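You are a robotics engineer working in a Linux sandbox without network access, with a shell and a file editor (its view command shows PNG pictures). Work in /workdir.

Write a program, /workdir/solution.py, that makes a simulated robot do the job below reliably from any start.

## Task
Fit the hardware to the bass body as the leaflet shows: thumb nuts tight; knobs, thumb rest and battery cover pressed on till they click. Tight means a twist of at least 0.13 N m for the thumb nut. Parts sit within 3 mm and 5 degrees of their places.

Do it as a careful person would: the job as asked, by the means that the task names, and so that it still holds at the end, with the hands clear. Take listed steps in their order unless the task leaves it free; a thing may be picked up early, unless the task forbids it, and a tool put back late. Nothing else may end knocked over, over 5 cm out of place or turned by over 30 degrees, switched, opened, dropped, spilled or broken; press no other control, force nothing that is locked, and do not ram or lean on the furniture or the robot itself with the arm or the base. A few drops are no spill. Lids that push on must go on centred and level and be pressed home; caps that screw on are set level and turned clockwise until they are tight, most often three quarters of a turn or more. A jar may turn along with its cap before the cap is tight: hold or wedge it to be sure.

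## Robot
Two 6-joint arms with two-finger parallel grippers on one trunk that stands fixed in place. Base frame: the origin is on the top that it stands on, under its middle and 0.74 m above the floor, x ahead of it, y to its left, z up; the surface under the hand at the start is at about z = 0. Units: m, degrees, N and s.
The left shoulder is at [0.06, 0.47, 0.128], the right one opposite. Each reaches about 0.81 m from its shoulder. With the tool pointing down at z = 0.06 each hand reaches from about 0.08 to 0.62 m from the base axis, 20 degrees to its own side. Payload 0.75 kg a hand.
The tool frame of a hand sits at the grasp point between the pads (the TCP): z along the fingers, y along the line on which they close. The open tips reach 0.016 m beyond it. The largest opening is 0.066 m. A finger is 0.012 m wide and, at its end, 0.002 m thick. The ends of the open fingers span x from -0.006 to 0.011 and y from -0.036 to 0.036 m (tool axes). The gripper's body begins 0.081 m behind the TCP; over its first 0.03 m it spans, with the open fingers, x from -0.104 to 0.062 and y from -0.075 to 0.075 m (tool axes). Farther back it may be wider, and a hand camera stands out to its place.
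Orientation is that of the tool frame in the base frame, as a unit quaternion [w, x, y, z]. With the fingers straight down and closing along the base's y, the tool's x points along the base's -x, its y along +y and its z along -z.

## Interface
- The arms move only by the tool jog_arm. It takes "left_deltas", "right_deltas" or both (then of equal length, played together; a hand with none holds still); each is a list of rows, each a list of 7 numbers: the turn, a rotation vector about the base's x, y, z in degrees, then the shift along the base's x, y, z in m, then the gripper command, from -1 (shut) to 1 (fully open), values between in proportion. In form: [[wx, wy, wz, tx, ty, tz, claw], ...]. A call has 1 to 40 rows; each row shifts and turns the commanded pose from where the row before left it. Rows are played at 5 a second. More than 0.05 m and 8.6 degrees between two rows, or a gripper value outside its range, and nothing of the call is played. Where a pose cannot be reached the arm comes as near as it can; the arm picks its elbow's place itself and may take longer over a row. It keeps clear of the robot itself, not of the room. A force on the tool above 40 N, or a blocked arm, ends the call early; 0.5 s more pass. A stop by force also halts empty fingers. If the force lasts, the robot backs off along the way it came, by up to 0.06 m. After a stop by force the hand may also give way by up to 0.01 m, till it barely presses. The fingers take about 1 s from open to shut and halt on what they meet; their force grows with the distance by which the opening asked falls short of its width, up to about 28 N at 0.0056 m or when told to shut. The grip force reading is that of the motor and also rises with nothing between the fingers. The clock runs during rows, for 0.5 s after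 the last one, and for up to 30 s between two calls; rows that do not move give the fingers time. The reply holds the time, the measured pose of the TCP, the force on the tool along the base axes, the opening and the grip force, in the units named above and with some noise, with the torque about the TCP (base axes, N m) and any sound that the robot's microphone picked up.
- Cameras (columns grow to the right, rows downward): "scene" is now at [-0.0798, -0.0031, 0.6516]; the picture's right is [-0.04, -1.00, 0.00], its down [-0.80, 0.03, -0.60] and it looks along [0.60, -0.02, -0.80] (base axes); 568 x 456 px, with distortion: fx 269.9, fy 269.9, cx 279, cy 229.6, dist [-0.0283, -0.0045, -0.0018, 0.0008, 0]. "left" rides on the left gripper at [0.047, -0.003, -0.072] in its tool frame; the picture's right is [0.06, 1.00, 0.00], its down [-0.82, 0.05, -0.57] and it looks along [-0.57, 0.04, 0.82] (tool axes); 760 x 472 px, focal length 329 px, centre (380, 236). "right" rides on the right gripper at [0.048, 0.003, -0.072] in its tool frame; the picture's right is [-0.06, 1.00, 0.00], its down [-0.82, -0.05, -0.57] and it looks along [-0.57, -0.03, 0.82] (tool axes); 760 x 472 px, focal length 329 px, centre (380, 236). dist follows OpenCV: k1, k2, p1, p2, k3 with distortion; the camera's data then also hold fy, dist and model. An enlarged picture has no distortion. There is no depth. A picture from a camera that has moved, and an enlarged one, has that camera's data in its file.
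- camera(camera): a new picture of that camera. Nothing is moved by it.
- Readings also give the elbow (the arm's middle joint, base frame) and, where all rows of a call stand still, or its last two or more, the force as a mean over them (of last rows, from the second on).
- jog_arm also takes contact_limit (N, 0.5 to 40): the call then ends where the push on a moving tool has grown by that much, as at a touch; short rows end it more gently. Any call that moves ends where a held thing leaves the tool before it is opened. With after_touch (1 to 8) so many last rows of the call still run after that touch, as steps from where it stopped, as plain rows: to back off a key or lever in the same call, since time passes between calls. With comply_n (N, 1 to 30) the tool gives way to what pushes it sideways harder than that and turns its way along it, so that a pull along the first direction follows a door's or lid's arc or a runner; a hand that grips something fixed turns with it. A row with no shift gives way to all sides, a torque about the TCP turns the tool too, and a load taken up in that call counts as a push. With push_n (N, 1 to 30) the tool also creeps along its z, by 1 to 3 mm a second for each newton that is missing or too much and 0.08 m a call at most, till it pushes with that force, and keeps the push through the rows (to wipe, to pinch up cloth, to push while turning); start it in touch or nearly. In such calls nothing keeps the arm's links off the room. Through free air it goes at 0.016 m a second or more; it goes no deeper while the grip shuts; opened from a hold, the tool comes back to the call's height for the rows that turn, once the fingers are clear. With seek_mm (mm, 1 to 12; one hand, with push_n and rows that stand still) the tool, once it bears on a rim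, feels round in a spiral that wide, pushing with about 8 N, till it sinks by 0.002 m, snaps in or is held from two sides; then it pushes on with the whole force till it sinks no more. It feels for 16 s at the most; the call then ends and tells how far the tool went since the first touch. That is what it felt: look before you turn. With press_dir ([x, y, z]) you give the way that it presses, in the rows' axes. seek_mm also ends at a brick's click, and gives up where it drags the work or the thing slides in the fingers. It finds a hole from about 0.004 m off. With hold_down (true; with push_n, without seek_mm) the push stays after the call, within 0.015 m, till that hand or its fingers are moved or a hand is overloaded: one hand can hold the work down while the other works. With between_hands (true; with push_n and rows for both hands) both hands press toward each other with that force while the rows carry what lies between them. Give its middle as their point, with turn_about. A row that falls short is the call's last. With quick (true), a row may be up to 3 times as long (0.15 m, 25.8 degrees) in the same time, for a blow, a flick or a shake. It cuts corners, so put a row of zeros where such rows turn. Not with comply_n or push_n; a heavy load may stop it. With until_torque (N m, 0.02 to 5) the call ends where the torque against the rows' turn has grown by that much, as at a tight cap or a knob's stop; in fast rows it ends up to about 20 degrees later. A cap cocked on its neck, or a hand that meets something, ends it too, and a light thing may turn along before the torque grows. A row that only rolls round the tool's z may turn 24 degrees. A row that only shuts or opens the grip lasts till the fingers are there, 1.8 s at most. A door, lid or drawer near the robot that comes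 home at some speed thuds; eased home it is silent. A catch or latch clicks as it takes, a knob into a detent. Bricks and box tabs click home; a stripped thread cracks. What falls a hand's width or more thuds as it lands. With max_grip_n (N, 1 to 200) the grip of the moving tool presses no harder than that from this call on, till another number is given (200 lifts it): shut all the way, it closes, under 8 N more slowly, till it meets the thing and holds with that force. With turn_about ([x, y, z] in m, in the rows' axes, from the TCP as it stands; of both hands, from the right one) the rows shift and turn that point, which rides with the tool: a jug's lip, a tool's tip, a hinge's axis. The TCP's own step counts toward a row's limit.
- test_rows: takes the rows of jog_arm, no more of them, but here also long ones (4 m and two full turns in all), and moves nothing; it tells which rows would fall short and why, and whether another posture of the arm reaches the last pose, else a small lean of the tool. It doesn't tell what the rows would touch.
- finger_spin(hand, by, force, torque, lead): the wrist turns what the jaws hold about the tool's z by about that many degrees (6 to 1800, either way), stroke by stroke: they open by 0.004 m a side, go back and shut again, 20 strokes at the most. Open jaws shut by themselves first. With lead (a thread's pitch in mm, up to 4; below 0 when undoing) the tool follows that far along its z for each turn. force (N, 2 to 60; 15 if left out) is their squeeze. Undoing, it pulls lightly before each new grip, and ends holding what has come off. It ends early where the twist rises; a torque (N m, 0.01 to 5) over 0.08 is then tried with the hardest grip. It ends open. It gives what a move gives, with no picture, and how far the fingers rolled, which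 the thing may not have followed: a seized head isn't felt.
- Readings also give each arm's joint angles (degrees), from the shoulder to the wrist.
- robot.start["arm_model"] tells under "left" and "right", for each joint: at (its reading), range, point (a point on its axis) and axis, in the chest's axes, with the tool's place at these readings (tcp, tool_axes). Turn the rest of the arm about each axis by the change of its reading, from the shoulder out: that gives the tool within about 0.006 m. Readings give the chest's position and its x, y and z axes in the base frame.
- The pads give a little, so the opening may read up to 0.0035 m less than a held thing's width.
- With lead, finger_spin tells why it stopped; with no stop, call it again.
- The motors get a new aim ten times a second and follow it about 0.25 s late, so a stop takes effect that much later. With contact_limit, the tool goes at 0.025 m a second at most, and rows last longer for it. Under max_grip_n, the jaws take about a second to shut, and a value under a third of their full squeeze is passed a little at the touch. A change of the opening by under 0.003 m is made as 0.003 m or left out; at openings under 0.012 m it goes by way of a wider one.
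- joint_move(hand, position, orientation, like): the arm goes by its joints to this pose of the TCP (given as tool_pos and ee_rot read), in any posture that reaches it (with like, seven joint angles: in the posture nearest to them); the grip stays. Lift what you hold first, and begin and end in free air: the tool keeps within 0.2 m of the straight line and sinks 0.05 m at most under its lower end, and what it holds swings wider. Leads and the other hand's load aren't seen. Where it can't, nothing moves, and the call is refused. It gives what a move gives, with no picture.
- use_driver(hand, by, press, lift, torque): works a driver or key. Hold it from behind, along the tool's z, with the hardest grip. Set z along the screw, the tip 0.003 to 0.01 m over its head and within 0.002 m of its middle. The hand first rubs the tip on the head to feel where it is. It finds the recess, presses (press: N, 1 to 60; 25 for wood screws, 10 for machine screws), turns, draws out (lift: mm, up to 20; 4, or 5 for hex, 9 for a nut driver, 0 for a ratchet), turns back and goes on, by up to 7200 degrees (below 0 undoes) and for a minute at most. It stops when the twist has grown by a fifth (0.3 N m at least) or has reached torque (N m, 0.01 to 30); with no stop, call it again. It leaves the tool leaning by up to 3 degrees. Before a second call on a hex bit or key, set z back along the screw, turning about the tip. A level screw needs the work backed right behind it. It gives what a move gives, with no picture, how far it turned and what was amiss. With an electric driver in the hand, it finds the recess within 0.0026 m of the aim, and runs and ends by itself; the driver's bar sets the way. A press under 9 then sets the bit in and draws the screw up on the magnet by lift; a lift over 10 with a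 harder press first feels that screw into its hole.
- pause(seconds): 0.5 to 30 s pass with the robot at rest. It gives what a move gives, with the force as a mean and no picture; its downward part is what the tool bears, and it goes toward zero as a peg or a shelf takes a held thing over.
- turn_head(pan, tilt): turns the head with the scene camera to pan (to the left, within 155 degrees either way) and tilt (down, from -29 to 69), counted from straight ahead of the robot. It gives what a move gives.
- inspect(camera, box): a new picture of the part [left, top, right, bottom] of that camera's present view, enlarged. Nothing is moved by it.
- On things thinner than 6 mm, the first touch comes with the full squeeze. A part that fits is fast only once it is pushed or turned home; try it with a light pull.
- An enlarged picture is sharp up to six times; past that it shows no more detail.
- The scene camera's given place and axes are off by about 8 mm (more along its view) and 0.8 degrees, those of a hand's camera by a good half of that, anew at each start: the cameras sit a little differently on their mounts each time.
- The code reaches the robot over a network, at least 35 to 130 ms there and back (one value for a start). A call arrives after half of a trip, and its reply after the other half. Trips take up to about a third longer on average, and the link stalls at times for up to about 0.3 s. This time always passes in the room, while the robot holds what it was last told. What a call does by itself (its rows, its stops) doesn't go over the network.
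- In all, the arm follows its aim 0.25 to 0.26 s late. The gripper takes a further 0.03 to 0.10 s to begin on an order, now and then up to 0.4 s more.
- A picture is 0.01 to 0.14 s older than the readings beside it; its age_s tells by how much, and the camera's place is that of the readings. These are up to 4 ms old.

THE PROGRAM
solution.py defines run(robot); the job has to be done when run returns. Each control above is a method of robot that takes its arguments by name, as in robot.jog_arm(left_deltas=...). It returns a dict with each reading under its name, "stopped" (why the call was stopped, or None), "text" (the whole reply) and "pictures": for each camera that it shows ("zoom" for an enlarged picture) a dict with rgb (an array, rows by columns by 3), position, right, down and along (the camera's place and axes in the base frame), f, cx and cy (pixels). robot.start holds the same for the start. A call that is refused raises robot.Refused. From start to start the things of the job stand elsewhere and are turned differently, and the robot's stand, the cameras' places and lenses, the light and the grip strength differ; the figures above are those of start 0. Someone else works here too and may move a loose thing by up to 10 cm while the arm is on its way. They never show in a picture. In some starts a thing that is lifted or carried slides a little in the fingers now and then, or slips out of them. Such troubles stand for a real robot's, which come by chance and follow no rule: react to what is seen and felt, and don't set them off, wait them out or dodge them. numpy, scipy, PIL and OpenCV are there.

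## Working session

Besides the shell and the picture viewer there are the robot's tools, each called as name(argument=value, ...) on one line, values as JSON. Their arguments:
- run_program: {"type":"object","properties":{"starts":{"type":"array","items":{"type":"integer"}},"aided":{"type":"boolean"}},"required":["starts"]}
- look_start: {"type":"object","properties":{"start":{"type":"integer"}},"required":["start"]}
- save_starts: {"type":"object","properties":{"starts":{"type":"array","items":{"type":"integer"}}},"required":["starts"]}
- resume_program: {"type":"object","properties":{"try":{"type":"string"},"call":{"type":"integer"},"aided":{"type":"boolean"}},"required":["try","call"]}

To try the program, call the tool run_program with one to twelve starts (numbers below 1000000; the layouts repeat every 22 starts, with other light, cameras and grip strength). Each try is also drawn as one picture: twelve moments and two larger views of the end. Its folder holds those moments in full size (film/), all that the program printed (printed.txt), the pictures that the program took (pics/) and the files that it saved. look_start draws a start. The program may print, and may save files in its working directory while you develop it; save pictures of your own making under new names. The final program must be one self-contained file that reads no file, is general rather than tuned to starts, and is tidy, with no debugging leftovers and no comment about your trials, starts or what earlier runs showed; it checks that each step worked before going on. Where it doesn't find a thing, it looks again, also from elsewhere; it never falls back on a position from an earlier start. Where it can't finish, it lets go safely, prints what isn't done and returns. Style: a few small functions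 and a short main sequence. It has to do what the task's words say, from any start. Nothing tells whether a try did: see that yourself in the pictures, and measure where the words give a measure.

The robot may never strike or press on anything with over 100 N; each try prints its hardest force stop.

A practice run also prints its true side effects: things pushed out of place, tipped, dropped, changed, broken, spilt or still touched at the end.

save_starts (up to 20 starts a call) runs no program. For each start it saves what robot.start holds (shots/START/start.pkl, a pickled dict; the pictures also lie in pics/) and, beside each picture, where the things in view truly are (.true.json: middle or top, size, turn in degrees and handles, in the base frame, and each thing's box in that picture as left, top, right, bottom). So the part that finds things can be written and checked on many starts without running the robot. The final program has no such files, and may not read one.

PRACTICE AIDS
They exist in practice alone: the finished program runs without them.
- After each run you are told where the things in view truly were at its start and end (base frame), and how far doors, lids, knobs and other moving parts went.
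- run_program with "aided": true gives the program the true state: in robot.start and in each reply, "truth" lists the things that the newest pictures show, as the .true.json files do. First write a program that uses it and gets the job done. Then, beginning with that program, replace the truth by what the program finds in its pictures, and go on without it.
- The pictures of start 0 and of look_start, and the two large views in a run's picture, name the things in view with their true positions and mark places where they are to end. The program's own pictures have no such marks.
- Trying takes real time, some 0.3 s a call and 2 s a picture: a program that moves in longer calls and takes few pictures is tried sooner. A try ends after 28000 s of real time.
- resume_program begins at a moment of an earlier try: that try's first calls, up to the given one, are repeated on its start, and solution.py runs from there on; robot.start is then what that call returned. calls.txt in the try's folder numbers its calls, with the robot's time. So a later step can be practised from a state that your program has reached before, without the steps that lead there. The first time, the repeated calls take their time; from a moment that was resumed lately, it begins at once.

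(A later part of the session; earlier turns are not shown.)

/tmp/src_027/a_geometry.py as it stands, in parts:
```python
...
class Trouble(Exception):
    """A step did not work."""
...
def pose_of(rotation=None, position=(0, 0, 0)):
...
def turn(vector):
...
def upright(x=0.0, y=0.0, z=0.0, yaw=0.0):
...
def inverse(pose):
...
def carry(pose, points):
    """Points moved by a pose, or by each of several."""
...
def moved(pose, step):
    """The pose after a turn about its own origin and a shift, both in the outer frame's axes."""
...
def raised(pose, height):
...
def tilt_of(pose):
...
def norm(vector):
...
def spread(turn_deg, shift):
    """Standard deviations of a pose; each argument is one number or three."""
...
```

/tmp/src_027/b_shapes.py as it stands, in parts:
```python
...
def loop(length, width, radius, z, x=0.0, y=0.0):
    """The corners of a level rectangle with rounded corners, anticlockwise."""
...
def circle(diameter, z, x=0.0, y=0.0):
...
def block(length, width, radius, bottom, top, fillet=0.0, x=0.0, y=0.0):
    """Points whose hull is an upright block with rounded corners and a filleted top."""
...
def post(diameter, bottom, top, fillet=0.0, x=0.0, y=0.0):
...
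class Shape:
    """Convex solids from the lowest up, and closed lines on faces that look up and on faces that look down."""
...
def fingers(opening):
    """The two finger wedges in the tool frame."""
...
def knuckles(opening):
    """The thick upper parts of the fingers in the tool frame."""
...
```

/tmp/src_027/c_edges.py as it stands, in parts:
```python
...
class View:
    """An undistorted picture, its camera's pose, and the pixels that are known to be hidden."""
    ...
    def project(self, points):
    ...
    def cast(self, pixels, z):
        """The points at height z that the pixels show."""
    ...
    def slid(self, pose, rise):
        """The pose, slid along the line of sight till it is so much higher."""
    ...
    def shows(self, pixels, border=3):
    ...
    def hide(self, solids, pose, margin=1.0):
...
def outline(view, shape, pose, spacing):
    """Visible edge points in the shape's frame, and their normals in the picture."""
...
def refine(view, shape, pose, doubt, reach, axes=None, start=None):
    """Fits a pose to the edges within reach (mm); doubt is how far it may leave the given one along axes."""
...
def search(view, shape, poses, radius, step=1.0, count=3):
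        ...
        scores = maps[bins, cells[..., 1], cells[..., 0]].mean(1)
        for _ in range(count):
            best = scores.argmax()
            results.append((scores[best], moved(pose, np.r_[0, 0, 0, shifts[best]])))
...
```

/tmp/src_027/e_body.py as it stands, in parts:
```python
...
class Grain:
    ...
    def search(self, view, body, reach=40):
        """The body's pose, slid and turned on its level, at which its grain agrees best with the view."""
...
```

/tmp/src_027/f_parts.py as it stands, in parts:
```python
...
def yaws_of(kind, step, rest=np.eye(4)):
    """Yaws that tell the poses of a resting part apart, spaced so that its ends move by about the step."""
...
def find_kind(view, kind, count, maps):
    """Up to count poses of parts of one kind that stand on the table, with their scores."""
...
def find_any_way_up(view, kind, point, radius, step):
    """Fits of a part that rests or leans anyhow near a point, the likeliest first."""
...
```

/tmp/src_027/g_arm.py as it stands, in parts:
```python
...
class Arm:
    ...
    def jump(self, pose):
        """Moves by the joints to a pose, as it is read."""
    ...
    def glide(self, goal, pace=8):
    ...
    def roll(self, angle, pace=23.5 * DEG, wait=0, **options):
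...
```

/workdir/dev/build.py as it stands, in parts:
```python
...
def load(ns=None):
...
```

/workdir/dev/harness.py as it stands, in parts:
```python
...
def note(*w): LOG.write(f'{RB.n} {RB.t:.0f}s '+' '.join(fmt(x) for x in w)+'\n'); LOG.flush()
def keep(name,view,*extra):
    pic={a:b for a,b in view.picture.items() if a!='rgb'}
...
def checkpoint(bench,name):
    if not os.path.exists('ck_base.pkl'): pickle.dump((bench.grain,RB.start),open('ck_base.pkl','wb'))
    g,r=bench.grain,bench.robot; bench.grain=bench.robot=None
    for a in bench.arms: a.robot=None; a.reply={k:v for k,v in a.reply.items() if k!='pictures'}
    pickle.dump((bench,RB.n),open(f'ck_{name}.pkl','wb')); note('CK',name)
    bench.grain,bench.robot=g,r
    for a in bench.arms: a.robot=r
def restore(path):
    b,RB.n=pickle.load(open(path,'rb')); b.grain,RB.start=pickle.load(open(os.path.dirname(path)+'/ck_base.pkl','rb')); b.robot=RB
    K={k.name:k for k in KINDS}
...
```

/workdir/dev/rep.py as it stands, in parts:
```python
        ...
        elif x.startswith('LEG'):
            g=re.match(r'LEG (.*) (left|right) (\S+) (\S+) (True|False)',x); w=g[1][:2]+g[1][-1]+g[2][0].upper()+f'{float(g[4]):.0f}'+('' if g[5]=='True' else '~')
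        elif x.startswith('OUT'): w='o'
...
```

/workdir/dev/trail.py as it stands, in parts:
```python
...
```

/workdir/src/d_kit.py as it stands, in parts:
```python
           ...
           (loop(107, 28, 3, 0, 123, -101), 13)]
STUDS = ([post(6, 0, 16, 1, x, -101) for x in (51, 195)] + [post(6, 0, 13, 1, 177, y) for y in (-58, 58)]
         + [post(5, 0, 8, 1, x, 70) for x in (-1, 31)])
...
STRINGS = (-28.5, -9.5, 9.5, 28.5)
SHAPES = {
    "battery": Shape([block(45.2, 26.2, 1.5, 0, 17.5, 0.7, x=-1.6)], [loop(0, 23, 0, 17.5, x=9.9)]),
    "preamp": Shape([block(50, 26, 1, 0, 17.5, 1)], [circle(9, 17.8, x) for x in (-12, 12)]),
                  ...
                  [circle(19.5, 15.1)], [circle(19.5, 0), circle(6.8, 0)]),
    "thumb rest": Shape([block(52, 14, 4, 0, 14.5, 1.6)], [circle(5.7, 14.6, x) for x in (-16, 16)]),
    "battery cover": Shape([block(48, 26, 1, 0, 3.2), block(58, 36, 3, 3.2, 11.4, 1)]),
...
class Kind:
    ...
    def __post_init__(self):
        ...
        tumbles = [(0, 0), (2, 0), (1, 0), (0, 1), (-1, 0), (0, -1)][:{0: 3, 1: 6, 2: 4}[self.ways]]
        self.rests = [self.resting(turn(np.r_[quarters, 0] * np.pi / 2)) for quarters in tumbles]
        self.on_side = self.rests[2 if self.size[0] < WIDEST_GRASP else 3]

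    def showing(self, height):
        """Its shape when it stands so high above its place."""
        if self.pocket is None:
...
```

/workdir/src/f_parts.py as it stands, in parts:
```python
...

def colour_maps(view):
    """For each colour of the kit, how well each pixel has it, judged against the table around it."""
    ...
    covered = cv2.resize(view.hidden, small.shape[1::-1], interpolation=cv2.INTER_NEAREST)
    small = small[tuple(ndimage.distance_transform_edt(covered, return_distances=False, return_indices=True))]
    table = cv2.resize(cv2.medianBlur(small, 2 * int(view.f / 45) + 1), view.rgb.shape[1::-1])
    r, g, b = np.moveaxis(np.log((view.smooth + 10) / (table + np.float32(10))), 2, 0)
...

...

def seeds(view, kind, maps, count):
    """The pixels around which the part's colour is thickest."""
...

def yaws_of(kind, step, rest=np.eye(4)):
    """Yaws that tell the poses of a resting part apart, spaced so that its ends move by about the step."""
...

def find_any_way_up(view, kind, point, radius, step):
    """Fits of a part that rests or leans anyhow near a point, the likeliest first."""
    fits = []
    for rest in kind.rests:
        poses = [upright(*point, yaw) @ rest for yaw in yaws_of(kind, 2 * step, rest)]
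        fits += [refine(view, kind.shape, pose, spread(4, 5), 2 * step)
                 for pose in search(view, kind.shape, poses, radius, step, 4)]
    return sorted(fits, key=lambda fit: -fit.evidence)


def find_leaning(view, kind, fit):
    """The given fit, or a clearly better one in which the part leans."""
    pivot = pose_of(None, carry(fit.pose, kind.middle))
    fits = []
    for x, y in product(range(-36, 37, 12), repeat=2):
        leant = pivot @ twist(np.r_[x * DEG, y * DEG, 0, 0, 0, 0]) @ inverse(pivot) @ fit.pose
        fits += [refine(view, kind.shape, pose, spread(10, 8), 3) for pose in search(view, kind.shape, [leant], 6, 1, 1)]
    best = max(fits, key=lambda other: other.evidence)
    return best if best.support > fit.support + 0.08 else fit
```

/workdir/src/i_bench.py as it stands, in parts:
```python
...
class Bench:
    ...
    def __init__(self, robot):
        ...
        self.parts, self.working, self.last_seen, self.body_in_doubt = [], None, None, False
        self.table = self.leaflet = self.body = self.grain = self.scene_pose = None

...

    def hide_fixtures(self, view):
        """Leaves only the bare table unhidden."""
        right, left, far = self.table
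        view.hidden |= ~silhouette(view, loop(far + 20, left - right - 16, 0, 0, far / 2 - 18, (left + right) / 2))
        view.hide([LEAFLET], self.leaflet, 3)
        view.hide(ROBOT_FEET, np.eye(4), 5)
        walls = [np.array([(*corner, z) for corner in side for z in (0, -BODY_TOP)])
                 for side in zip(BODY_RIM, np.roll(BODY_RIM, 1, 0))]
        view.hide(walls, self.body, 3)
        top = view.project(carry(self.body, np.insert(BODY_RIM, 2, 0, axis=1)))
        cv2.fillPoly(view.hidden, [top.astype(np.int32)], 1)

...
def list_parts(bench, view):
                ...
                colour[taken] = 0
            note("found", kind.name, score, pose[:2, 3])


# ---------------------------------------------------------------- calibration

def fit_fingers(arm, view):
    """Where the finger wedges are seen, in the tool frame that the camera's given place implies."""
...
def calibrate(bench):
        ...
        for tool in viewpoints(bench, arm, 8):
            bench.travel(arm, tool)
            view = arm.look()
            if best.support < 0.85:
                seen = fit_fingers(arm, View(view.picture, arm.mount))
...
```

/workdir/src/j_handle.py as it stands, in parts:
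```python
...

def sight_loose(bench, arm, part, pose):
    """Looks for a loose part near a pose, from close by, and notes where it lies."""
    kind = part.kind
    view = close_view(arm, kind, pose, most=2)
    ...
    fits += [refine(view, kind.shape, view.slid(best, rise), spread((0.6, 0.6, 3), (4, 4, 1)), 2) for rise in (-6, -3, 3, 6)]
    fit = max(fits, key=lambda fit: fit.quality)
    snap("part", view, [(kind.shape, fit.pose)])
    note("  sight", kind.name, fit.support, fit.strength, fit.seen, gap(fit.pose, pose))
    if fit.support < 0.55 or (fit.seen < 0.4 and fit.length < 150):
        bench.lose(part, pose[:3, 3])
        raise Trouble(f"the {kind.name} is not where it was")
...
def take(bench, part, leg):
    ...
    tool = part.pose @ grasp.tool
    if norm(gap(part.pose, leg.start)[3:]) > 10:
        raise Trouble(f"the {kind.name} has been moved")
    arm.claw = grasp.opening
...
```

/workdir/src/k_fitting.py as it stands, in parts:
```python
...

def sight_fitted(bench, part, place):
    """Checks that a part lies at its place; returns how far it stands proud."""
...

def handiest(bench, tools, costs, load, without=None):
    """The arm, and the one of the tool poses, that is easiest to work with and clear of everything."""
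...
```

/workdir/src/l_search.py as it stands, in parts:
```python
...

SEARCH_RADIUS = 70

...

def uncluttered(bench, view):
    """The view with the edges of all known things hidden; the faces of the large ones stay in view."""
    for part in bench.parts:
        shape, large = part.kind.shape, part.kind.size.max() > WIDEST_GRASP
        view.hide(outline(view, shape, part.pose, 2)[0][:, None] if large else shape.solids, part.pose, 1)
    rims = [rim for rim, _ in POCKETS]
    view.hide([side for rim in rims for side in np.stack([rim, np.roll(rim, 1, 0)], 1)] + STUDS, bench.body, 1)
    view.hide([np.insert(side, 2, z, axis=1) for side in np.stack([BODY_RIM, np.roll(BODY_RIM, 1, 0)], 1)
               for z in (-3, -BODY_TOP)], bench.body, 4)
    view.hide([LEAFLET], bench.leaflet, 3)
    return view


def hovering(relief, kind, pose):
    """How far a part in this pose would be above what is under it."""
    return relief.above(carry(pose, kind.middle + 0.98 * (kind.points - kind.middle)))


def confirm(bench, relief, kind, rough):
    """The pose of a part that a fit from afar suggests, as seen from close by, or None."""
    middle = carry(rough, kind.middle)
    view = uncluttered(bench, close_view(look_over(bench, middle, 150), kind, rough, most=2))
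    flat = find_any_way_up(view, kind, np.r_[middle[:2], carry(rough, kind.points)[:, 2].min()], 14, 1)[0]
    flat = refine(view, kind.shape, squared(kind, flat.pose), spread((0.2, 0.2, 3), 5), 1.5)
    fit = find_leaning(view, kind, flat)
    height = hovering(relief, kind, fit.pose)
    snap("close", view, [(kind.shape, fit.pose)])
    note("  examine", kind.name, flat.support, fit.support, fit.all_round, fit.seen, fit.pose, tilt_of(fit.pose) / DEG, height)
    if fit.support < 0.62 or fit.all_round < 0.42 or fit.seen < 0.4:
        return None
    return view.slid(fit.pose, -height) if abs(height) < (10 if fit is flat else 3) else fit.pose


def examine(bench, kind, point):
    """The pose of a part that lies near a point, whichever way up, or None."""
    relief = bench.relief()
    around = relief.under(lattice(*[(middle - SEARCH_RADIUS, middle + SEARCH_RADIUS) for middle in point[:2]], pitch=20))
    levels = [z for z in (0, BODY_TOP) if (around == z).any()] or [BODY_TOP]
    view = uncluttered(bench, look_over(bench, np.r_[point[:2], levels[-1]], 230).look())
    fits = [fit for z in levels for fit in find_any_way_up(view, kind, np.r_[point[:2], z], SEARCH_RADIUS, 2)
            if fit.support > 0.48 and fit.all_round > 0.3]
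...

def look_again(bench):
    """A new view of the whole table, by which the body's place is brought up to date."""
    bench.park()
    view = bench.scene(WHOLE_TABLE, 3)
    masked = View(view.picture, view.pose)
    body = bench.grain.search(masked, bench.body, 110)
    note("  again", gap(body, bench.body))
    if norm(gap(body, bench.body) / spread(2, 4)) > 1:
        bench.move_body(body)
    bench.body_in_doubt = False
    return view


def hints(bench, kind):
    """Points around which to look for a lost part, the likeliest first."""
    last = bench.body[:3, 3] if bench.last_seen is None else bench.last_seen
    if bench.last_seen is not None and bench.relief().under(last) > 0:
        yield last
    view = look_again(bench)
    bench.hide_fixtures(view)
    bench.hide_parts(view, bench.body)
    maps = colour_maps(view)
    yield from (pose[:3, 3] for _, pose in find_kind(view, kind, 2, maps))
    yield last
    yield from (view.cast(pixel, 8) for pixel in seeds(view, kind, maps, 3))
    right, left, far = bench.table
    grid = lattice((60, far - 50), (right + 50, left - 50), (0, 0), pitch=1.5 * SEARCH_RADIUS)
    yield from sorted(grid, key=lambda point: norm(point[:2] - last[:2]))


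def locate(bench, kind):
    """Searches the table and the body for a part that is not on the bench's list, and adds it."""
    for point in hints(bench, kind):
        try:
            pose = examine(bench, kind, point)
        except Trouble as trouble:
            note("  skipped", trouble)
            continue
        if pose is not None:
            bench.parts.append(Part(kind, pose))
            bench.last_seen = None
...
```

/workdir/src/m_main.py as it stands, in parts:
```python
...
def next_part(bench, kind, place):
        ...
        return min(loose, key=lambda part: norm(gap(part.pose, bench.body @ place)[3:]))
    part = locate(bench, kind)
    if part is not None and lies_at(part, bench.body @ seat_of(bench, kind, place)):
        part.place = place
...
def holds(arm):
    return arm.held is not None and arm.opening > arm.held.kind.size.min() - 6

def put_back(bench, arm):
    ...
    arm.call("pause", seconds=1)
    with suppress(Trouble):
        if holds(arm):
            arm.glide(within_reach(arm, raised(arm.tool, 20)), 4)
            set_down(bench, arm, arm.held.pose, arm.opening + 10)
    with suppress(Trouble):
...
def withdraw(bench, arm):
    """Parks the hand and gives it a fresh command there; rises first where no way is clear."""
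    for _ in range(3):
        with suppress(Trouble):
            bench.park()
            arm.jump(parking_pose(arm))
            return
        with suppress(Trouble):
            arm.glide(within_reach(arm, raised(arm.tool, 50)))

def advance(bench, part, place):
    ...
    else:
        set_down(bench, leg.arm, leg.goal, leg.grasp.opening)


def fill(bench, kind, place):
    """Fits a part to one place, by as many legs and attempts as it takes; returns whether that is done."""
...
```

View /tmp/a.png

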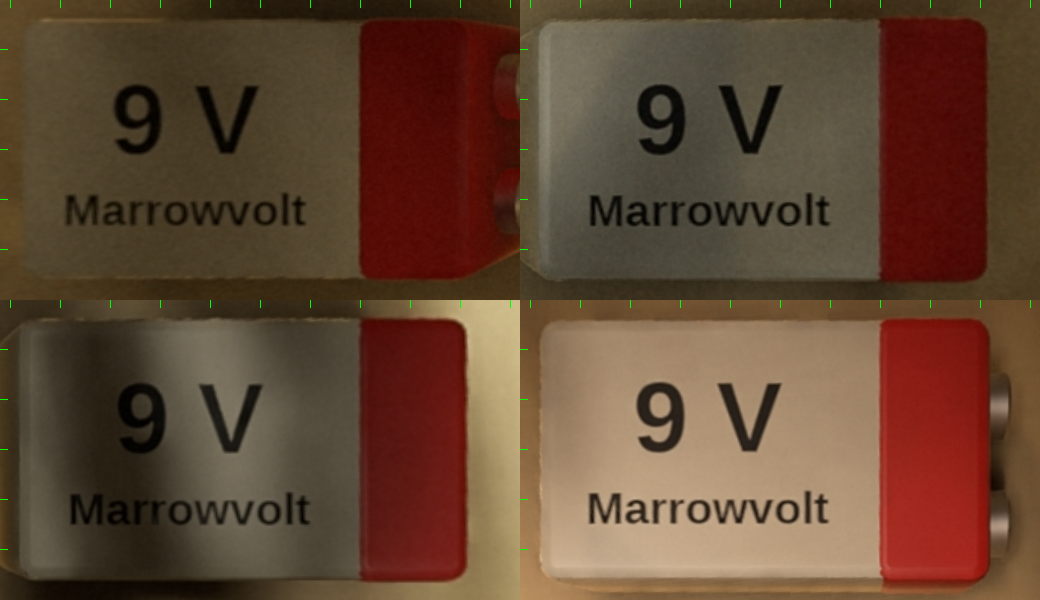

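```bash
cd /workdir/dev && python3 - <<'E'
from ed import *
sub('d_kit.py','''    "battery": Shape([block(45.2, 26.2, 1.5, 0, 17.5, 0.7, x=-1.6)], [loop(0, 23, 0, 17.5, x=9.9)]),''',
'''    "battery": Shape([block(45.2, 26.2, 1.5, 0, 17.5, 0.7, x=-1.6)], [loop(0, 23, 0, 17.5, x=9.9), LETTER_V],
                     [loop(0, 23, 0, 0, x=9.9)]),''',
'SHAPES = {','''LETTER_V = np.array([(x, y, 17.5) for x, y in ((-6.2, 6.4), (-3.7, -0.4), (-2.3, -0.4), (0.2, 6.4), (-1.3, 6.4),
                                               (-3, 0.8), (-4.7, 6.4))])
SHAPES = {''',
'[circle(5.7, 14.6, x) for x in (-16, 16)]),','[circle(5.7, 14.6, x) for x in (-16, 16)],\n                        [circle(5.7, 0, x) for x in (-16, 16)]),',
'''        self.rests = [self.resting(turn(np.r_[quarters, 0] * np.pi / 2)) for quarters in tumbles]
        self.on_side = self.rests[2 if self.size[0] < WIDEST_GRASP else 3]
''','''        self.rests = [self.resting(turn(np.r_[quarters, 0] * np.pi / 2)) for quarters in tumbles]
        self.on_side = self.rests[2]
        if self.name.endswith("plate"):
            self.rests = self.rests[:1]
''',
'STUDS = (','''RECESSES = [(loop(51, 27, 0, -13, 123, -101), 19), (loop(90, 62, 4, 0, -95, 0), 16)]  # for the preamp and the neck
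STUDS = (''')
cut('f_parts.py','def seeds','def yaws_of','''def thickest(image, blur, count):
    """The pixels around which an image is brightest."""
    density = cv2.GaussianBlur(image, (0, 0), blur)
    peaks = np.argwhere((density == cv2.dilate(density, np.ones((int(2 * blur),) * 2))) & (density > 0.1))
    return peaks[np.argsort(-density[tuple(peaks.T)])[:count], ::-1]


def seeds(view, kind, maps, count):
    """The pixels around which the part's colour is thickest."""
    width = 8 if kind.colour == "red" else np.sqrt(kind.size[0] * kind.size[1]) / 3
    return thickest(maps[kind.colour], width * view.f / 800, count)


def changes(view, bare):
    """For each pixel that is not hidden, how much it differs from an earlier picture of the bare scene."""
    now, before = np.log(view.smooth + 10), np.log(bare + 10)
    now -= cv2.blur(np.clip(now - before - np.median(now - before), -0.15, 0.15), (91, 91)) + np.median(now - before)
    near = np.ones((5, 5))
    excess = now - np.clip(now, cv2.erode(before, near), cv2.dilate(before, near))
    return np.minimum(np.linalg.norm(excess, axis=2), 0.6) * (view.hidden == 0)


''')
cut('f_parts.py','def find_any_way_up','','''def find_any_way_up(view, kind, point, radius, step):
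    """Fits of a part that rests anyhow near a point, the likeliest first."""
    fits = []
    for rest in kind.rests:
        poses = [upright(*point, yaw) @ rest for yaw in yaws_of(kind, 2 * step, rest)]
        fits += [refine(view, kind.shape, pose, spread(4, 5), 2 * step)
                 for pose in search(view, kind.shape, poses, radius, step, 4)]
    return sorted(fits, key=lambda fit: -likelihood(fit))


def likelihood(fit):
    """The evidence for a fit; a part is taken to stand upright unless the picture says otherwise."""
    return fit.evidence + 4 * fit.pose[2, 2]


def about_middle(kind, pose, rotation):
    """The pose after a turn about the part's middle, given in the part's axes."""
    pivot = pose_of(None, kind.middle)
    return pose @ pivot @ pose_of(turn(rotation)) @ inverse(pivot)


def squared(kind, pose):
    """The pose turned exactly into the way of resting that it is nearest to."""
    up = pose[2, :3]
    nearest = np.sign(up) * (np.abs(up) == np.abs(up).max())
    if not kind.ways and not nearest[2]:
        nearest = up * [1, 1, 0] / norm(up[:2])
    axis = np.cross(nearest, up)
    return about_middle(kind, pose, axis * np.arcsin(norm(axis)) / (norm(axis) + 1e-9))


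def right_way_round(view, kind, fit):
    """The given fit, or a clearly better one with the part turned end for end or upside down."""
    axes = np.eye(3)[:3 if kind.ways == 1 else 1]
    others = [refine(view, kind.shape, about_middle(kind, fit.pose, np.pi * axis), spread(1, 4), 3.5) for axis in axes]
    best = max(others, key=likelihood)
    return best if likelihood(best) > likelihood(fit) + 3 and len(kind.rests) > 1 else fit


def find_leaning(view, kind, fit):
    """The given fit, or a clearly better one in which the part leans."""
    fits = []
    for x, y in product(range(-36, 37, 12), repeat=2):
        leant = about_middle(kind, fit.pose, np.array([x, y, 0]) * DEG @ fit.pose[:3, :3])
        fits += [refine(view, kind.shape, pose, spread(10, 8), 3) for pose in search(view, kind.shape, [leant], 6, 1, 1)]
    best = max(fits, key=lambda other: other.evidence)
    leans = norm(gap(squared(kind, best.pose), best.pose)[:3]) > 4 * DEG
    return best if leans and best.support > fit.support + 0.08 else fit


def find_close_up(view, kind, point):
    """The fit of a part that rests or leans anyhow right at a point."""
    flat = find_any_way_up(view, kind, point, 14, 1)[0]
    flat = refine(view, kind.shape, squared(kind, flat.pose), spread((0.2, 0.2, 3), 5), 1.5)
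    return right_way_round(view, kind, find_leaning(view, kind, right_way_round(view, kind, flat)))
''')
cut('l_search.py','def uncluttered','def look_again','''def uncluttered(bench, view):
    """The view with the edges of all known things hidden; the faces of the large ones stay in view."""
    for part in bench.parts:
        shape, large = part.kind.shape, part.kind.size.max() > WIDEST_GRASP
        view.hide(outline(view, shape, part.pose, 2)[0][:, None] if large else shape.solids, part.pose, 1)
    for rim, _ in POCKETS + RECESSES:
        view.hide(np.stack([rim, np.roll(rim, 1, 0)], 1), bench.body, 1)
    view.hide(STUDS, bench.body, 1)
    view.hide([np.insert(side, 2, z, axis=1) for side in np.stack([BODY_RIM, np.roll(BODY_RIM, 1, 0)], 1)
               for z in (-3, -BODY_TOP)], bench.body, 3)
    view.hide([LEAFLET], bench.leaflet, 3)
    return view


def hovering(relief, kind, pose):
    """How far a part in this pose would be above what is under it."""
    points = carry(pose, lattice(*zip(kind.low, kind.high), pitch=6) if kind.ways else kind.points)
    return (points[:, 2] - relief.under(points[:, None] + circle(14, 0)).min(1)).min()


def confirm(bench, relief, kind, rough):
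    """The pose of a part that a fit from afar suggests, as seen from close by, or None."""
    middle = carry(rough, kind.middle)
    view = uncluttered(bench, close_view(look_over(bench, middle, 150), kind, rough, most=2))
    fit = find_close_up(view, kind, np.r_[middle[:2], carry(rough, kind.points)[:, 2].min()])
    height = hovering(relief, kind, fit.pose)
    snap("close", view, [(kind.shape, fit.pose)])
    note("  examine", kind.name, fit.support, fit.all_round, fit.seen, fit.pose, tilt_of(fit.pose) / DEG, height)
    if fit.support < 0.6 or fit.all_round < 0.42 or fit.seen < 0.45 or abs(height) > 10:
        return None
    return view.slid(fit.pose, -height)


def examine(bench, kind, point, radius):
    """The pose of a part that lies near a point, whichever way up, or None."""
    relief = bench.relief()
    around = relief.under(lattice(*[(middle - radius, middle + radius) for middle in point[:2]], pitch=20))
    levels = [z for z in (0, BODY_TOP) if (np.abs(around - z) < 20).any()] or [0]
    view = uncluttered(bench, look_over(bench, np.r_[point[:2], levels[-1]], 160 + radius).look())
    fits = [fit for z in levels for fit in find_any_way_up(view, kind, np.r_[point[:2], z], radius, 2)
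            if fit.support > 0.48 and fit.all_round > 0.3]
    fits.sort(key=lambda fit: -fit.evidence + max(abs(hovering(relief, kind, fit.pose)) - 15, 0))
    snap("examine", view, [(kind.shape, fit.pose) for fit in fits[:3]] or [(BODY, bench.body)], half=200, size=500)
    tried = []
    for fit in fits:
        middle = carry(fit.pose, kind.middle)
        if len(tried) < 2 and all(norm(middle - other) > 20 for other in tried):
            tried.append(middle)
            pose = confirm(bench, relief, kind, fit.pose)
            if pose is not None:
                return pose
    return None


''')
cut('l_search.py','def look_again','','''def look_again(bench):
    """A new view of the whole table, by which the body's place is brought up to date."""
    bench.park()
    for arm in bench.arms:
        arm.jump(parking_pose(arm))
    view = bench.scene(WHOLE_TABLE, 3)
    body = bench.grain.search(View(view.picture, view.pose), bench.body, 110)
    note("  again", gap(body, bench.body))
    if norm(gap(body, bench.body) / spread(2, 4)) > 1:
        bench.move_body(body)
    bench.body_in_doubt = False
    return view


def strays(bench, view, kind):
    """Points at which the scene camera sees something that is neither a known part nor the bare scene."""
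    view, relief = View(view.picture, view.pose), bench.relief()
    bench.hide_surroundings(view)
    for part in bench.parts:
        view.hide([part.kind.points], part.pose, 4)
    points = []
    for pixel in thickest(changes(view, bench.bare), np.sqrt(kind.size[0] * kind.size[1]) / 3, 3):
        on_body = view.cast(pixel, BODY_TOP + 8)
        points.append(on_body if relief.under(on_body) > 15 else view.cast(pixel, 8))
    snap("strays", view, [(Shape([post(30, 0, 0.1)]), pose_of(None, point)) for point in points] or [(BODY, bench.body)], half=500, size=900)
    return points


def hints(bench, kind):
    """Points around which to look for a lost part, and within what radius; the likeliest first."""
    last = bench.body[:3, 3] if bench.last_seen is None else bench.last_seen
    if bench.last_seen is not None:
        yield last, NEAR
    view = look_again(bench)
    points = strays(bench, view, kind)
    bench.hide_fixtures(view)
    bench.hide_parts(view, bench.body)
    maps = colour_maps(view)
    standing = [pose[:3, 3] for _, pose in find_kind(view, kind, 2, maps)]
    points.sort(key=lambda point: norm(point[:2] - last[:2]) > 150)
    yield from ((point, NEAR) for point in points[:2] + standing + points[2:])
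    yield last, FAR
    yield from ((view.cast(pixel, 8), NEAR) for pixel in seeds(view, kind, maps, 3))
    right, left, far = bench.table
    grid = lattice((60, far - 50), (right + 50, left - 50), (0, 0), pitch=1.5 * FAR)
    yield from ((point, FAR) for point in sorted(grid, key=lambda point: norm(point[:2] - last[:2])))


def lies_home(bench, kind, place):
    """The part that is seen to lie at a place, or None."""
    part = Part(kind, bench.body @ place, place)
    fit, seat, _ = fit_at_place(bench, part, place)
    return part if fit.support > 0.72 and norm(gap(fit.pose, seat)[3:5]) < 2 else None


def locate(bench, kind, place):
    """Searches the table and the body for a part that is not on the bench's list, and adds it."""
    for point, radius in hints(bench, kind):
        part = None
        with suppress(Trouble):
            if norm(point[:2] - (bench.body @ place)[:2, 3]) < NEAR:
                part = lies_home(bench, kind, place)
        with suppress(Trouble):
            pose = None if part else examine(bench, kind, point, radius)
            part = part if pose is None else Part(kind, pose)
        if part is not None:
            bench.parts.append(part)
            bench.last_seen = None
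            return part
    return None
''')
sub('l_search.py','SEARCH_RADIUS = 70','NEAR, FAR = 35, 70  # radii of search')
cut('k_fitting.py','def sight_fitted','def handiest','''def fit_at_place(bench, part, place):
    """Looks at a place for a part; returns the best fit, and the poses of the place and the body as they are seen."""
    kind, arm = part.kind, bench.working
    body, picture = bench.sight_body(arm) if arm else (None, None)
    if body is None or not arm.view(picture).shows(arm.view(picture).project((body @ place)[:3, 3]), 30):
        arm = look_over(bench, carry(bench.body @ place, kind.middle), 150)
        body, picture = bench.locate_body(arm)
    seat = body @ seat_of(bench, kind, place)
    view = close_view(arm, kind, seat, picture)
    bench.hide_parts(view, body, but=part)
    fit = max((refine(view, kind.showing(height), raised(seat, height), spread((2, 2, 1), (0.6, 0.6, 2)), 1.5)
               for height in np.arange(0, kind.travel + 2, 2)), key=lambda fit: fit.quality)
    snap("fitted", view, [(kind.showing(0), fit.pose)])
    note("  fitted", kind.name, fit.support, fit.seen, gap(fit.pose, seat))
    return fit, seat, body


def sight_fitted(bench, part, place):
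    """Checks that a part lies at its place; returns how far it stands proud."""
    fit, seat, body = fit_at_place(bench, part, place)
    if fit.support < 0.5 or norm(gap(fit.pose, seat)[3:5]) > 2.5:
        bench.lose(part, seat[:3, 3])
        raise Trouble(f"the {part.kind.name} is not at its place")
    shift = gap(inverse(body) @ fit.pose, inverse(body) @ seat)
    part.place = moved(seat_of(bench, part.kind, place), shift * [0, 0, 1, 1, 1, 0])
    return shift[5]


''')
sub('k_fitting.py','''    if body is None or not arm.view(picture).shows(arm.view(picture).project((body @ place)[:3, 3]), 30):
''','''    if body is None or norm(gap(body @ place, arm.tool)[3:]) > 110:
''')
sub('m_main.py','''    part = locate(bench, kind)
    if part is not None and lies_at(''','''    part = locate(bench, kind, place)
    if part is not None and part.place is None and lies_at(''',
'''        set_down(bench, leg.arm, leg.goal, leg.grasp.opening)
''','''        set_down(bench, leg.arm, leg.goal, leg.grasp.opening)
    if leg.purpose == "turn":
        bench.lose(part, carry(part.pose, kind.middle))
''','arm.opening > arm.held.kind.size.min() - 6','arm.opening > 2.5')
sub('i_bench.py','''    def hide_fixtures(self, view):
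        """Leaves only the bare table unhidden."""
''','''    def hide_surroundings(self, view):
        """Leaves only the table, and what lies on it, unhidden."""
''','''        view.hide(ROBOT_FEET, np.eye(4), 5)
''','''        view.hide(ROBOT_FEET, np.eye(4), 5)

    def hide_fixtures(self, view):
        """Leaves only the table and the loose parts unhidden."""
        self.hide_surroundings(view)
''','self.grain = self.scene_pose = None','self.grain = self.scene_pose = self.bare = None',
'''            note("found", kind.name, score, pose[:2, 3])
''','''            note("found", kind.name, score, pose[:2, 3])
    view.hidden[:] = 0
    for part in bench.parts:
        view.hide([part.kind.points], part.pose, 7)
    bench.bare = filled(view.smooth, view.hidden)
''','''            bench.travel(arm, tool)
            view = arm.look()
''','''            with suppress(Trouble):
                bench.travel(arm, tool)
            view = arm.look()
''')
sub('f_parts.py','''    small = small[tuple(ndimage.distance_transform_edt(covered, return_distances=False, return_indices=True))]
    table = cv2.resize(cv2.medianBlur(small,''','''    table = cv2.resize(cv2.medianBlur(filled(small, covered),''',
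'def colour_maps(view):','''def filled(image, holes):
    """The image with each pixel in a hole taken from the nearest one outside."""
    return image[tuple(ndimage.distance_transform_edt(holes, return_distances=False, return_indices=True))]


def colour_maps(view):''')
sub('j_handle.py','''def sight_loose(bench, arm, part, pose):
    """Looks for a loose part near a pose, from close by, and notes where it lies."""
''','''def sight_loose(bench, arm, part, pose):
    """Looks for a loose part near a pose, from close by, and notes where it lies."""
''','''    fit = max(fits, key=lambda fit: fit.quality)
    snap("part"''','''    fit = max(fits, key=lambda fit: fit.quality)
    if tilt_of(pose) > 45 * DEG:
        fit, first = right_way_round(view, kind, fit), fit
        pose = pose if fit is first else fit.pose
    snap("part"''',
'''    if norm(gap(part.pose, leg.start)[3:]) > 10:
        raise Trouble(f"the {kind.name} has been moved")''','''    if np.any(np.abs(gap(part.pose, leg.start)) > spread(20, 8)):
        raise Trouble(f"the {kind.name} lies otherwise than was thought")''',
'''    for _ in range(3):
        arm.glide(tool, 4)
        miss = gap(tool, arm.tool)
        note("  down", miss)
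        if -1.4 < miss[5] < 2.5:
            break
''','''    for blocked in (8, 4, 0):
        arm.glide(tool, 4)
        miss = gap(tool, arm.tool)
        note("  down", miss)
        if -1.4 < miss[5] < 2.5 or miss[5] < -blocked:
            break
''')
E
sed -i 's/^def keep(name,view,\*extra):/def keep(name,view,*extra):/' harness.py; python3 - <<'E'
import re
s=open('/workdir/dev/harness.py').read()
s=s.replace("pickle.dump((bench.grain,RB.start),open('ck_base.pkl','wb'))","pickle.dump((bench.grain,RB.start,bench.bare),open('ck_base.pkl','wb'))")
s=s.replace("g,r=bench.grain,bench.robot; bench.grain=bench.robot=None","g,r,bare=bench.grain,bench.robot,bench.bare; bench.grain=bench.robot=bench.bare=None")
s=s.replace("bench.grain,bench.robot=g,r","bench.grain,bench.robot,bench.bare=g,r,bare")
s=s.replace("b.grain,RB.start=pickle.load(","b.grain,RB.start,b.bare=pickle.load(")
open('/workdir/dev/harness.py','w').write(s)
s=open('/workdir/dev/rep.py').read()
s=s.replace("(True|False)","(True|False|fit|relay|turn)").replace("('' if g[5]=='True' else '~')","('' if g[5] in('True','fit') else '^' if g[5]=='turn' else '~')")
open('/workdir/dev/rep.py','w').write(s)
E
cat > texam.py <<'E'
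# re-fit saved close views: texam.py RUN ck kind calls...
from dv import *
run,ck,name=sys.argv[1:4]
b,_=pickle.load(open(f'/workdir/runs/{run}/ck_{ck}.pkl','rb')); K={k.name:k for k in KINDS}
for p in b.parts: p.kind=K[p.kind.name]
kind=K[name]; ims=[]
calls=sys.argv[4:] or [f.split('view_')[1][:4] for f in sorted(glob.glob(f'/workdir/runs/{run}/view_*_close.pkl')) if pickle.load(open(f,'rb'))[4][0]==[name]]
for n in calls:
    f=glob.glob(f'/workdir/runs/{run}/view_{int(n):04d}_*')[0]; v,ex=load_view(f); old=ex[1][0]; mid=carry(old,kind.middle)
    b.parts=[p for p in b.parts if not(p.kind is kind and (norm(p.pose[:2,3]-mid[:2])<30 or len(kind.places)==1))]; rel=b.relief()
    if 'close' in f: v.hidden[:]=0; a=b.arms[1]; tool=v.pose@inverse(a.eye); v.hide(fingers(66)+knuckles(66),tool,0.4); uncluttered(b,v)
    fit=find_close_up(v,kind,np.r_[mid[:2],carry(old,kind.points)[:,2].min()]); h=hovering(rel,kind,fit.pose)
    ok=not(fit.support<0.6 or fit.all_round<0.42 or fit.seen<0.45 or abs(h)>10)
    if ok or len(calls)<13:
        ims.append(label(overlay(v,[(kind.shape,fit.pose)],size=260),f'{n} {ok}')); print(n,ok,np.round([fit.support,fit.all_round,fit.seen,fit.evidence,tilt_of(fit.pose)/DEG,h],2),np.round(carry(fit.pose,kind.middle)),[round(likelihood(refine(v,kind.shape,about_middle(kind,fit.pose,np.pi*a),spread(1,4),3.5))) for a in np.eye(3)])
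sheet(ims,cols=6)
E
python3 texam.py 027_start27 10 saddle 851 1136 1149 1182 1205; python3 texam.py 027_start27 0 battery
```

```text
851 True [ 0.88  0.84  1.   46.72 89.98 -1.67] [ 149. -119.    5.] [46, 46, 47]
0196 True [ 0.81  0.6   0.84 59.46 64.   -0.71] [227.   2.  25.] [42, 16, 10]
0216 True [  0.64   0.57   0.92  37.6  179.99   4.76] [ 272. -134.   41.] [32, -15, -5]Traceback (most recent call last):
  File "/workdir/dev/texam.py", line 9, in <module>
    f=glob.glob(f'/workdir/runs/{run}/view_{int(n):04d}_*')[0]; v,ex=load_view(f); old=ex[1][0]; mid=carry(old,kind.middle)
      ~~~~~~~~~~~~~~~~~~~~~~~~~~~~~~~~~~~~~~~~~~~~~~~~~~~~~^^^
IndexError: list index out of range
```

View /tmp/a.png

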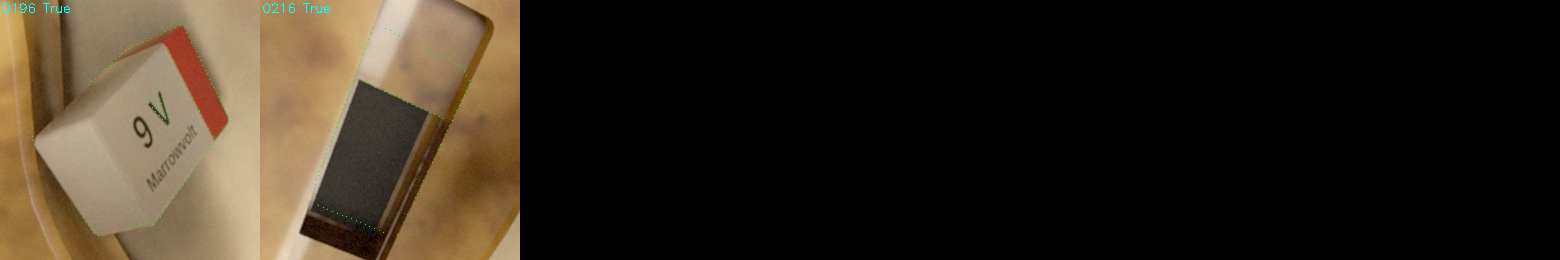

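```bash
cd /workdir/dev; python3 texam.py 027_start27 0 battery 136 138 198 241 272 288 294; cp /tmp/a.png /tmp/b.png; ls ../runs/027_start27 | grep -E "view_11[3-8]" | tr '\n' ' '
```

```text
136 False [  0.51   0.36   0.73   4.97  89.99 -47.02] [235.   9.   6.] [2, -5, -5]
138 False [ 0.53  0.41  0.94 12.4  92.11 -7.54] [226.   1.  18.] [6, -19, -14]
198 False [  0.54   0.36   0.7    4.87 101.29  32.22] [223. -12.  58.] [5, 4, 1]
241 False [  0.47   0.32   0.73   0.89  90.   -46.1 ] [232.   8.   7.] [1, 0, 2]
272 False [  0.5    0.34   0.73   4.11 115.3  -38.13] [238.   2.  12.] [0, -5, -7]
288 False [  0.69   0.57   0.85  20.68  99.65 -47.19] [229.  -3.   6.] [22, 21, 20]
294 False [ 0.54  0.25  0.85  2.13 89.95 -5.8 ] [225.  -1.  18.] [5, 4, 3]
view_1135_part.pkl view_1141_held.pkl view_1149_part.pkl view_1156_plate.pkl view_1157_held.pkl view_1160_plate.pkl view_1164_plate.pkl view_1165_held.pkl view_1169_fitted.pkl view_1171_plate.pkl view_1176_plate.pkl view_1180_fitted.pkl view_1182_part.pkl view_1188_plate.pkl view_1189_held.pkl 
```

View /tmp/b.png

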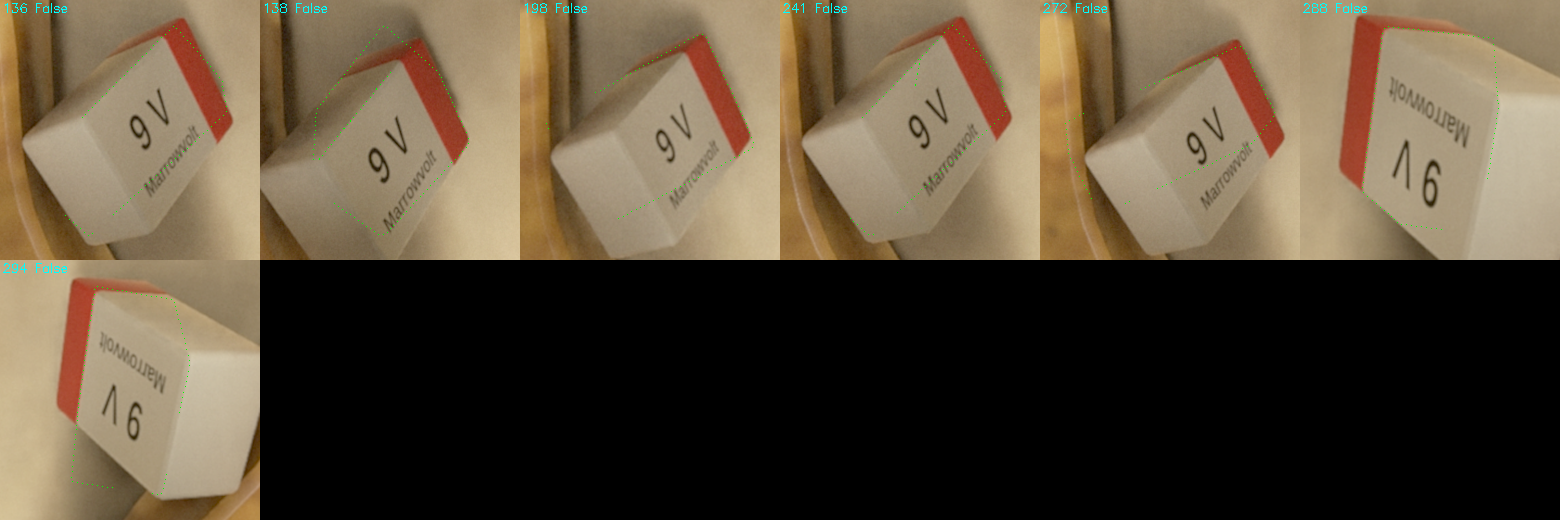

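```bash
cd /workdir/dev && python3 - <<'E'
from ed import *
cut('f_parts.py','def find_leaning','','''def find_leaning(view, kind, point):
    """The best fit of a part that leans anyhow at a point."""
    rests = []
    for tilt in np.arange(10, 180 if len(kind.rests) > 1 else 60, 20) * DEG:
        count = int(np.ceil(18 * np.sin(tilt) / kind.ways)) if kind.ways else 1
        rests += [kind.resting(turn([0, tilt, 0]) @ turn([0, 0, 2 * np.pi * i / count / max(kind.ways, 1)]))
                  for i in range(count)]
    yaws = np.linspace(0, 2 * np.pi, 24 if kind.size.max() < WIDEST_GRASP else 48, endpoint=False)
    step = np.clip(kind.size.max() / 20, 1.5, 3.5)
    starts = search(view, kind.shape, [upright(*point, yaw) @ rest for rest in rests for yaw in yaws], 7 * step, step, 60)
    fits = sorted((refine(view, kind.shape, pose, spread(15, 10), 2 * step) for pose in starts), key=likelihood)
    return max((refine(view, kind.shape, fit.pose, spread(10, 8), reach) for fit in fits[-8:] for reach in (2, 5)),
               key=likelihood)


def find_close_up(view, kind, point):
    """The fit of a part that rests or leans anyhow right at a point."""
    flat = find_any_way_up(view, kind, point, 14, 1)[0]
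    flat = right_way_round(view, kind, refine(view, kind.shape, squared(kind, flat.pose), spread((0.2, 0.2, 3), 5), 1.5))
    if flat.support > 0.85:
        return flat
    fit = right_way_round(view, kind, find_leaning(view, kind, point))
    leans = norm(gap(squared(kind, fit.pose), fit.pose)[:3]) > 5 * DEG
    return fit if likelihood(fit) > likelihood(flat) and fit.support > flat.support + 0.08 * leans else flat
''')
sub('c_edges.py','''        for _ in range(count):
            best = scores.argmax()''','''        for _ in range(min(count, 6 if len(poses) < 200 else 1)):
            best = scores.argmax()''')
E
sed -i 's/np.r_\[mid\[:2\],carry(old,kind.points)\[:,2\].min()\]/np.r_[mid[:2],float(os.environ.get("LEV",40*(carry(old,kind.points)[:,2].min()>20)))]/' texam.py; time LEV=0 python3 texam.py 027_start27 0 battery 136 138 198 241 272 288 294; cp /tmp/a.png /tmp/b.png;  python3 texam.py 027_start27 10 saddle 851 1135 1149 1182 1205
```

```text
136 True [ 0.86  0.69  0.83 72.8  62.82 -1.66] [228.   2.  24.] [35, 12, 10]
138 True [ 0.83  0.63  0.84 64.78 62.79 -1.13] [228.   3.  24.] [42, 11, 14]
198 True [ 0.82  0.66  0.8  62.15 62.85 -2.62] [227.   3.  23.] [35, 10, 14]
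241 True [ 0.86  0.69  0.83 73.23 62.84 -1.59] [228.   3.  24.] [39, 9, 1]
272 True [ 0.85  0.67  0.84 71.25 62.74 -1.73] [228.   2.  24.] [34, 14, 6]
288 True [ 0.91  0.8   0.84 85.07 62.9  -0.9 ] [227.   3.  25.] [51, 18, 17]
294 True [ 0.89  0.78  0.85 80.99 62.91 -1.05] [227.   3.  25.] [46, 17, 11]
851 True [ 0.87  0.82  1.   45.51 90.01 -1.77] [ 149. -119.    5.] [46, 46, 44]
1135 True [ 0.95  0.86  0.76 37.03 90.   -2.96] [144.  17.   4.] [33, 31, 37]
1149 True [  0.95   0.9    1.    47.68 179.97  -0.95] [273.  43.  47.] [36, 38, 43]
1182 True [  0.92   0.89   1.   100.76   0.04   1.01] [ 320. -408.    9.] [41, 41, 109]
1205 True [  0.92   0.9    1.   102.01   0.02   1.37] [ 397. -498.   10.] [39, 39, 106]
real	0m29.317s
user	0m29.519s
sys	0m0.128s
```

View /tmp/b.png

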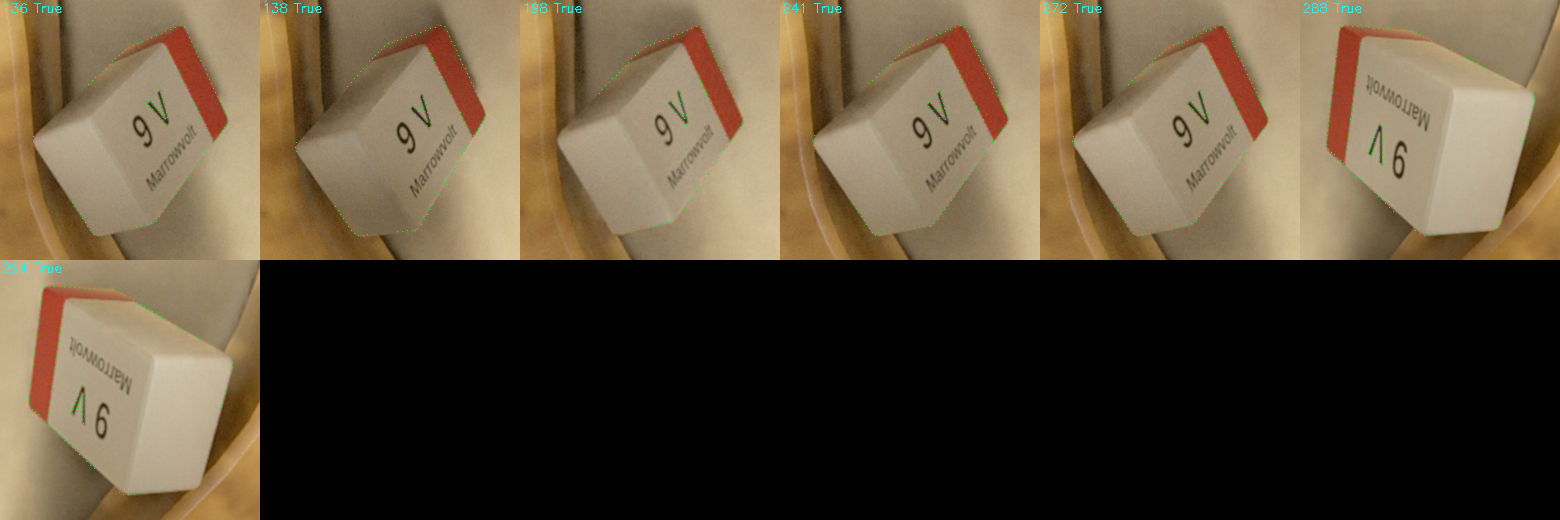

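```bash
cd /workdir/dev; (python3 texam.py 027_start27 0 battery > /tmp/p1.txt; cp /tmp/a.png /tmp/b.png) & 
r=$(grep -l "examine thumb nut" ../runs/026_*/log.txt | head -1 | cut -d/ -f3); echo $r; grep CK ../runs/$r/log.txt | tail -1; ck=$(grep CK ../runs/$r/log.txt | tail -1 | awk '{print $4}'); sed 's#sheet(ims,cols=6)#cv2.imwrite("/tmp/c.png",np.hstack(ims[:7])[:,:,::-1]) if ims else 0#' texam.py > /tmp/texam2.py; cp /tmp/texam2.py texam2.py; python3 texam2.py $r $ck "thumb nut" | head -20; wait; cat /tmp/p1.txt; rm texam2.py
```

```text
026_start33
672 1254s CK 8
0728 True [ 0.77  0.69  0.71 38.63 38.88  2.71] [439. -48.  53.] [1, 3, 41]
0739 True [ 0.81  0.7   0.74 42.08 42.04  2.7 ] [440. -48.  53.] [-6, -4, 46]
0774 True [ 0.87  0.8   0.81 55.98  0.75  3.27] [304. -73.  59.] [11, 11, 58]
0808 True [ 0.81  0.75  0.79 48.16  0.01  2.18] [305. -73.  58.] [8, 8, 23]
1256 True [ 0.77  0.71  1.   54.47  0.01  1.1 ] [ 319. -480.    9.] [-2, -2, 58]
0077 True [ 0.64  0.58  0.92 23.48 89.94 -1.72] [253. -86.  62.] [23, 22, 25]
0136 True [ 0.86  0.69  0.83 72.8  62.82 -1.66] [228.   2.  24.] [35, 12, 10]
0138 True [ 0.83  0.63  0.84 64.78 62.79 -1.13] [228.   3.  24.] [42, 11, 14]
0196 True [ 0.86  0.7   0.83 73.59 62.79 -1.67] [228.   2.  24.] [38, 12, 9]
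0241 True [ 0.86  0.69  0.83 73.23 62.84 -1.59] [228.   3.  24.] [39, 9, 1]
0247 True [ 0.83  0.72  0.88 38.78 91.82  8.91] [ 276. -130.   61.] [41, 41, 37]
0272 True [ 0.85  0.67  0.84 71.25 62.74 -1.73] [228.   2.  24.] [34, 14, 6]
0288 True [ 0.91  0.8   0.84 85.07 62.9  -0.9 ] [227.   3.  25.] [51, 18, 17]
0294 True [ 0.89  0.78  0.85 80.99 62.91 -1.05] [227.   3.  25.] [46, 17, 11]
```

```bash
cd /workdir/dev; python3 -c "
import cv2,numpy as np
a=cv2.imread('/tmp/c.png'); b=cv2.imread('/tmp/b.png')[:260]
cv2.imwrite('/tmp/a.png',np.hstack([a,b[:,:260],b[:,1300:1560]]))"; python3 trail.py 026_start33 nut 0 1300 | cut -c1-600
```

```text
13 [423, -351, 8] 142.0 0; 495 [423, -351, 15] 143.0 1; 496 [457, -74, 86] 171.0 0; 499 [459, -70, 67] 171.0 1; 500 [458, -71, 67] 171.0 0; 502 [461, -71, 66] 171.0 0; 503 [458, -73, 65] 171.0 1; 529 [458, -72, 61] -39.0 0; 608 [456, -74, 58] -42.0 0; 612 [456, -75, 58] -1.0 0; 742 [448, -84, 56] 145.0 0; 
```

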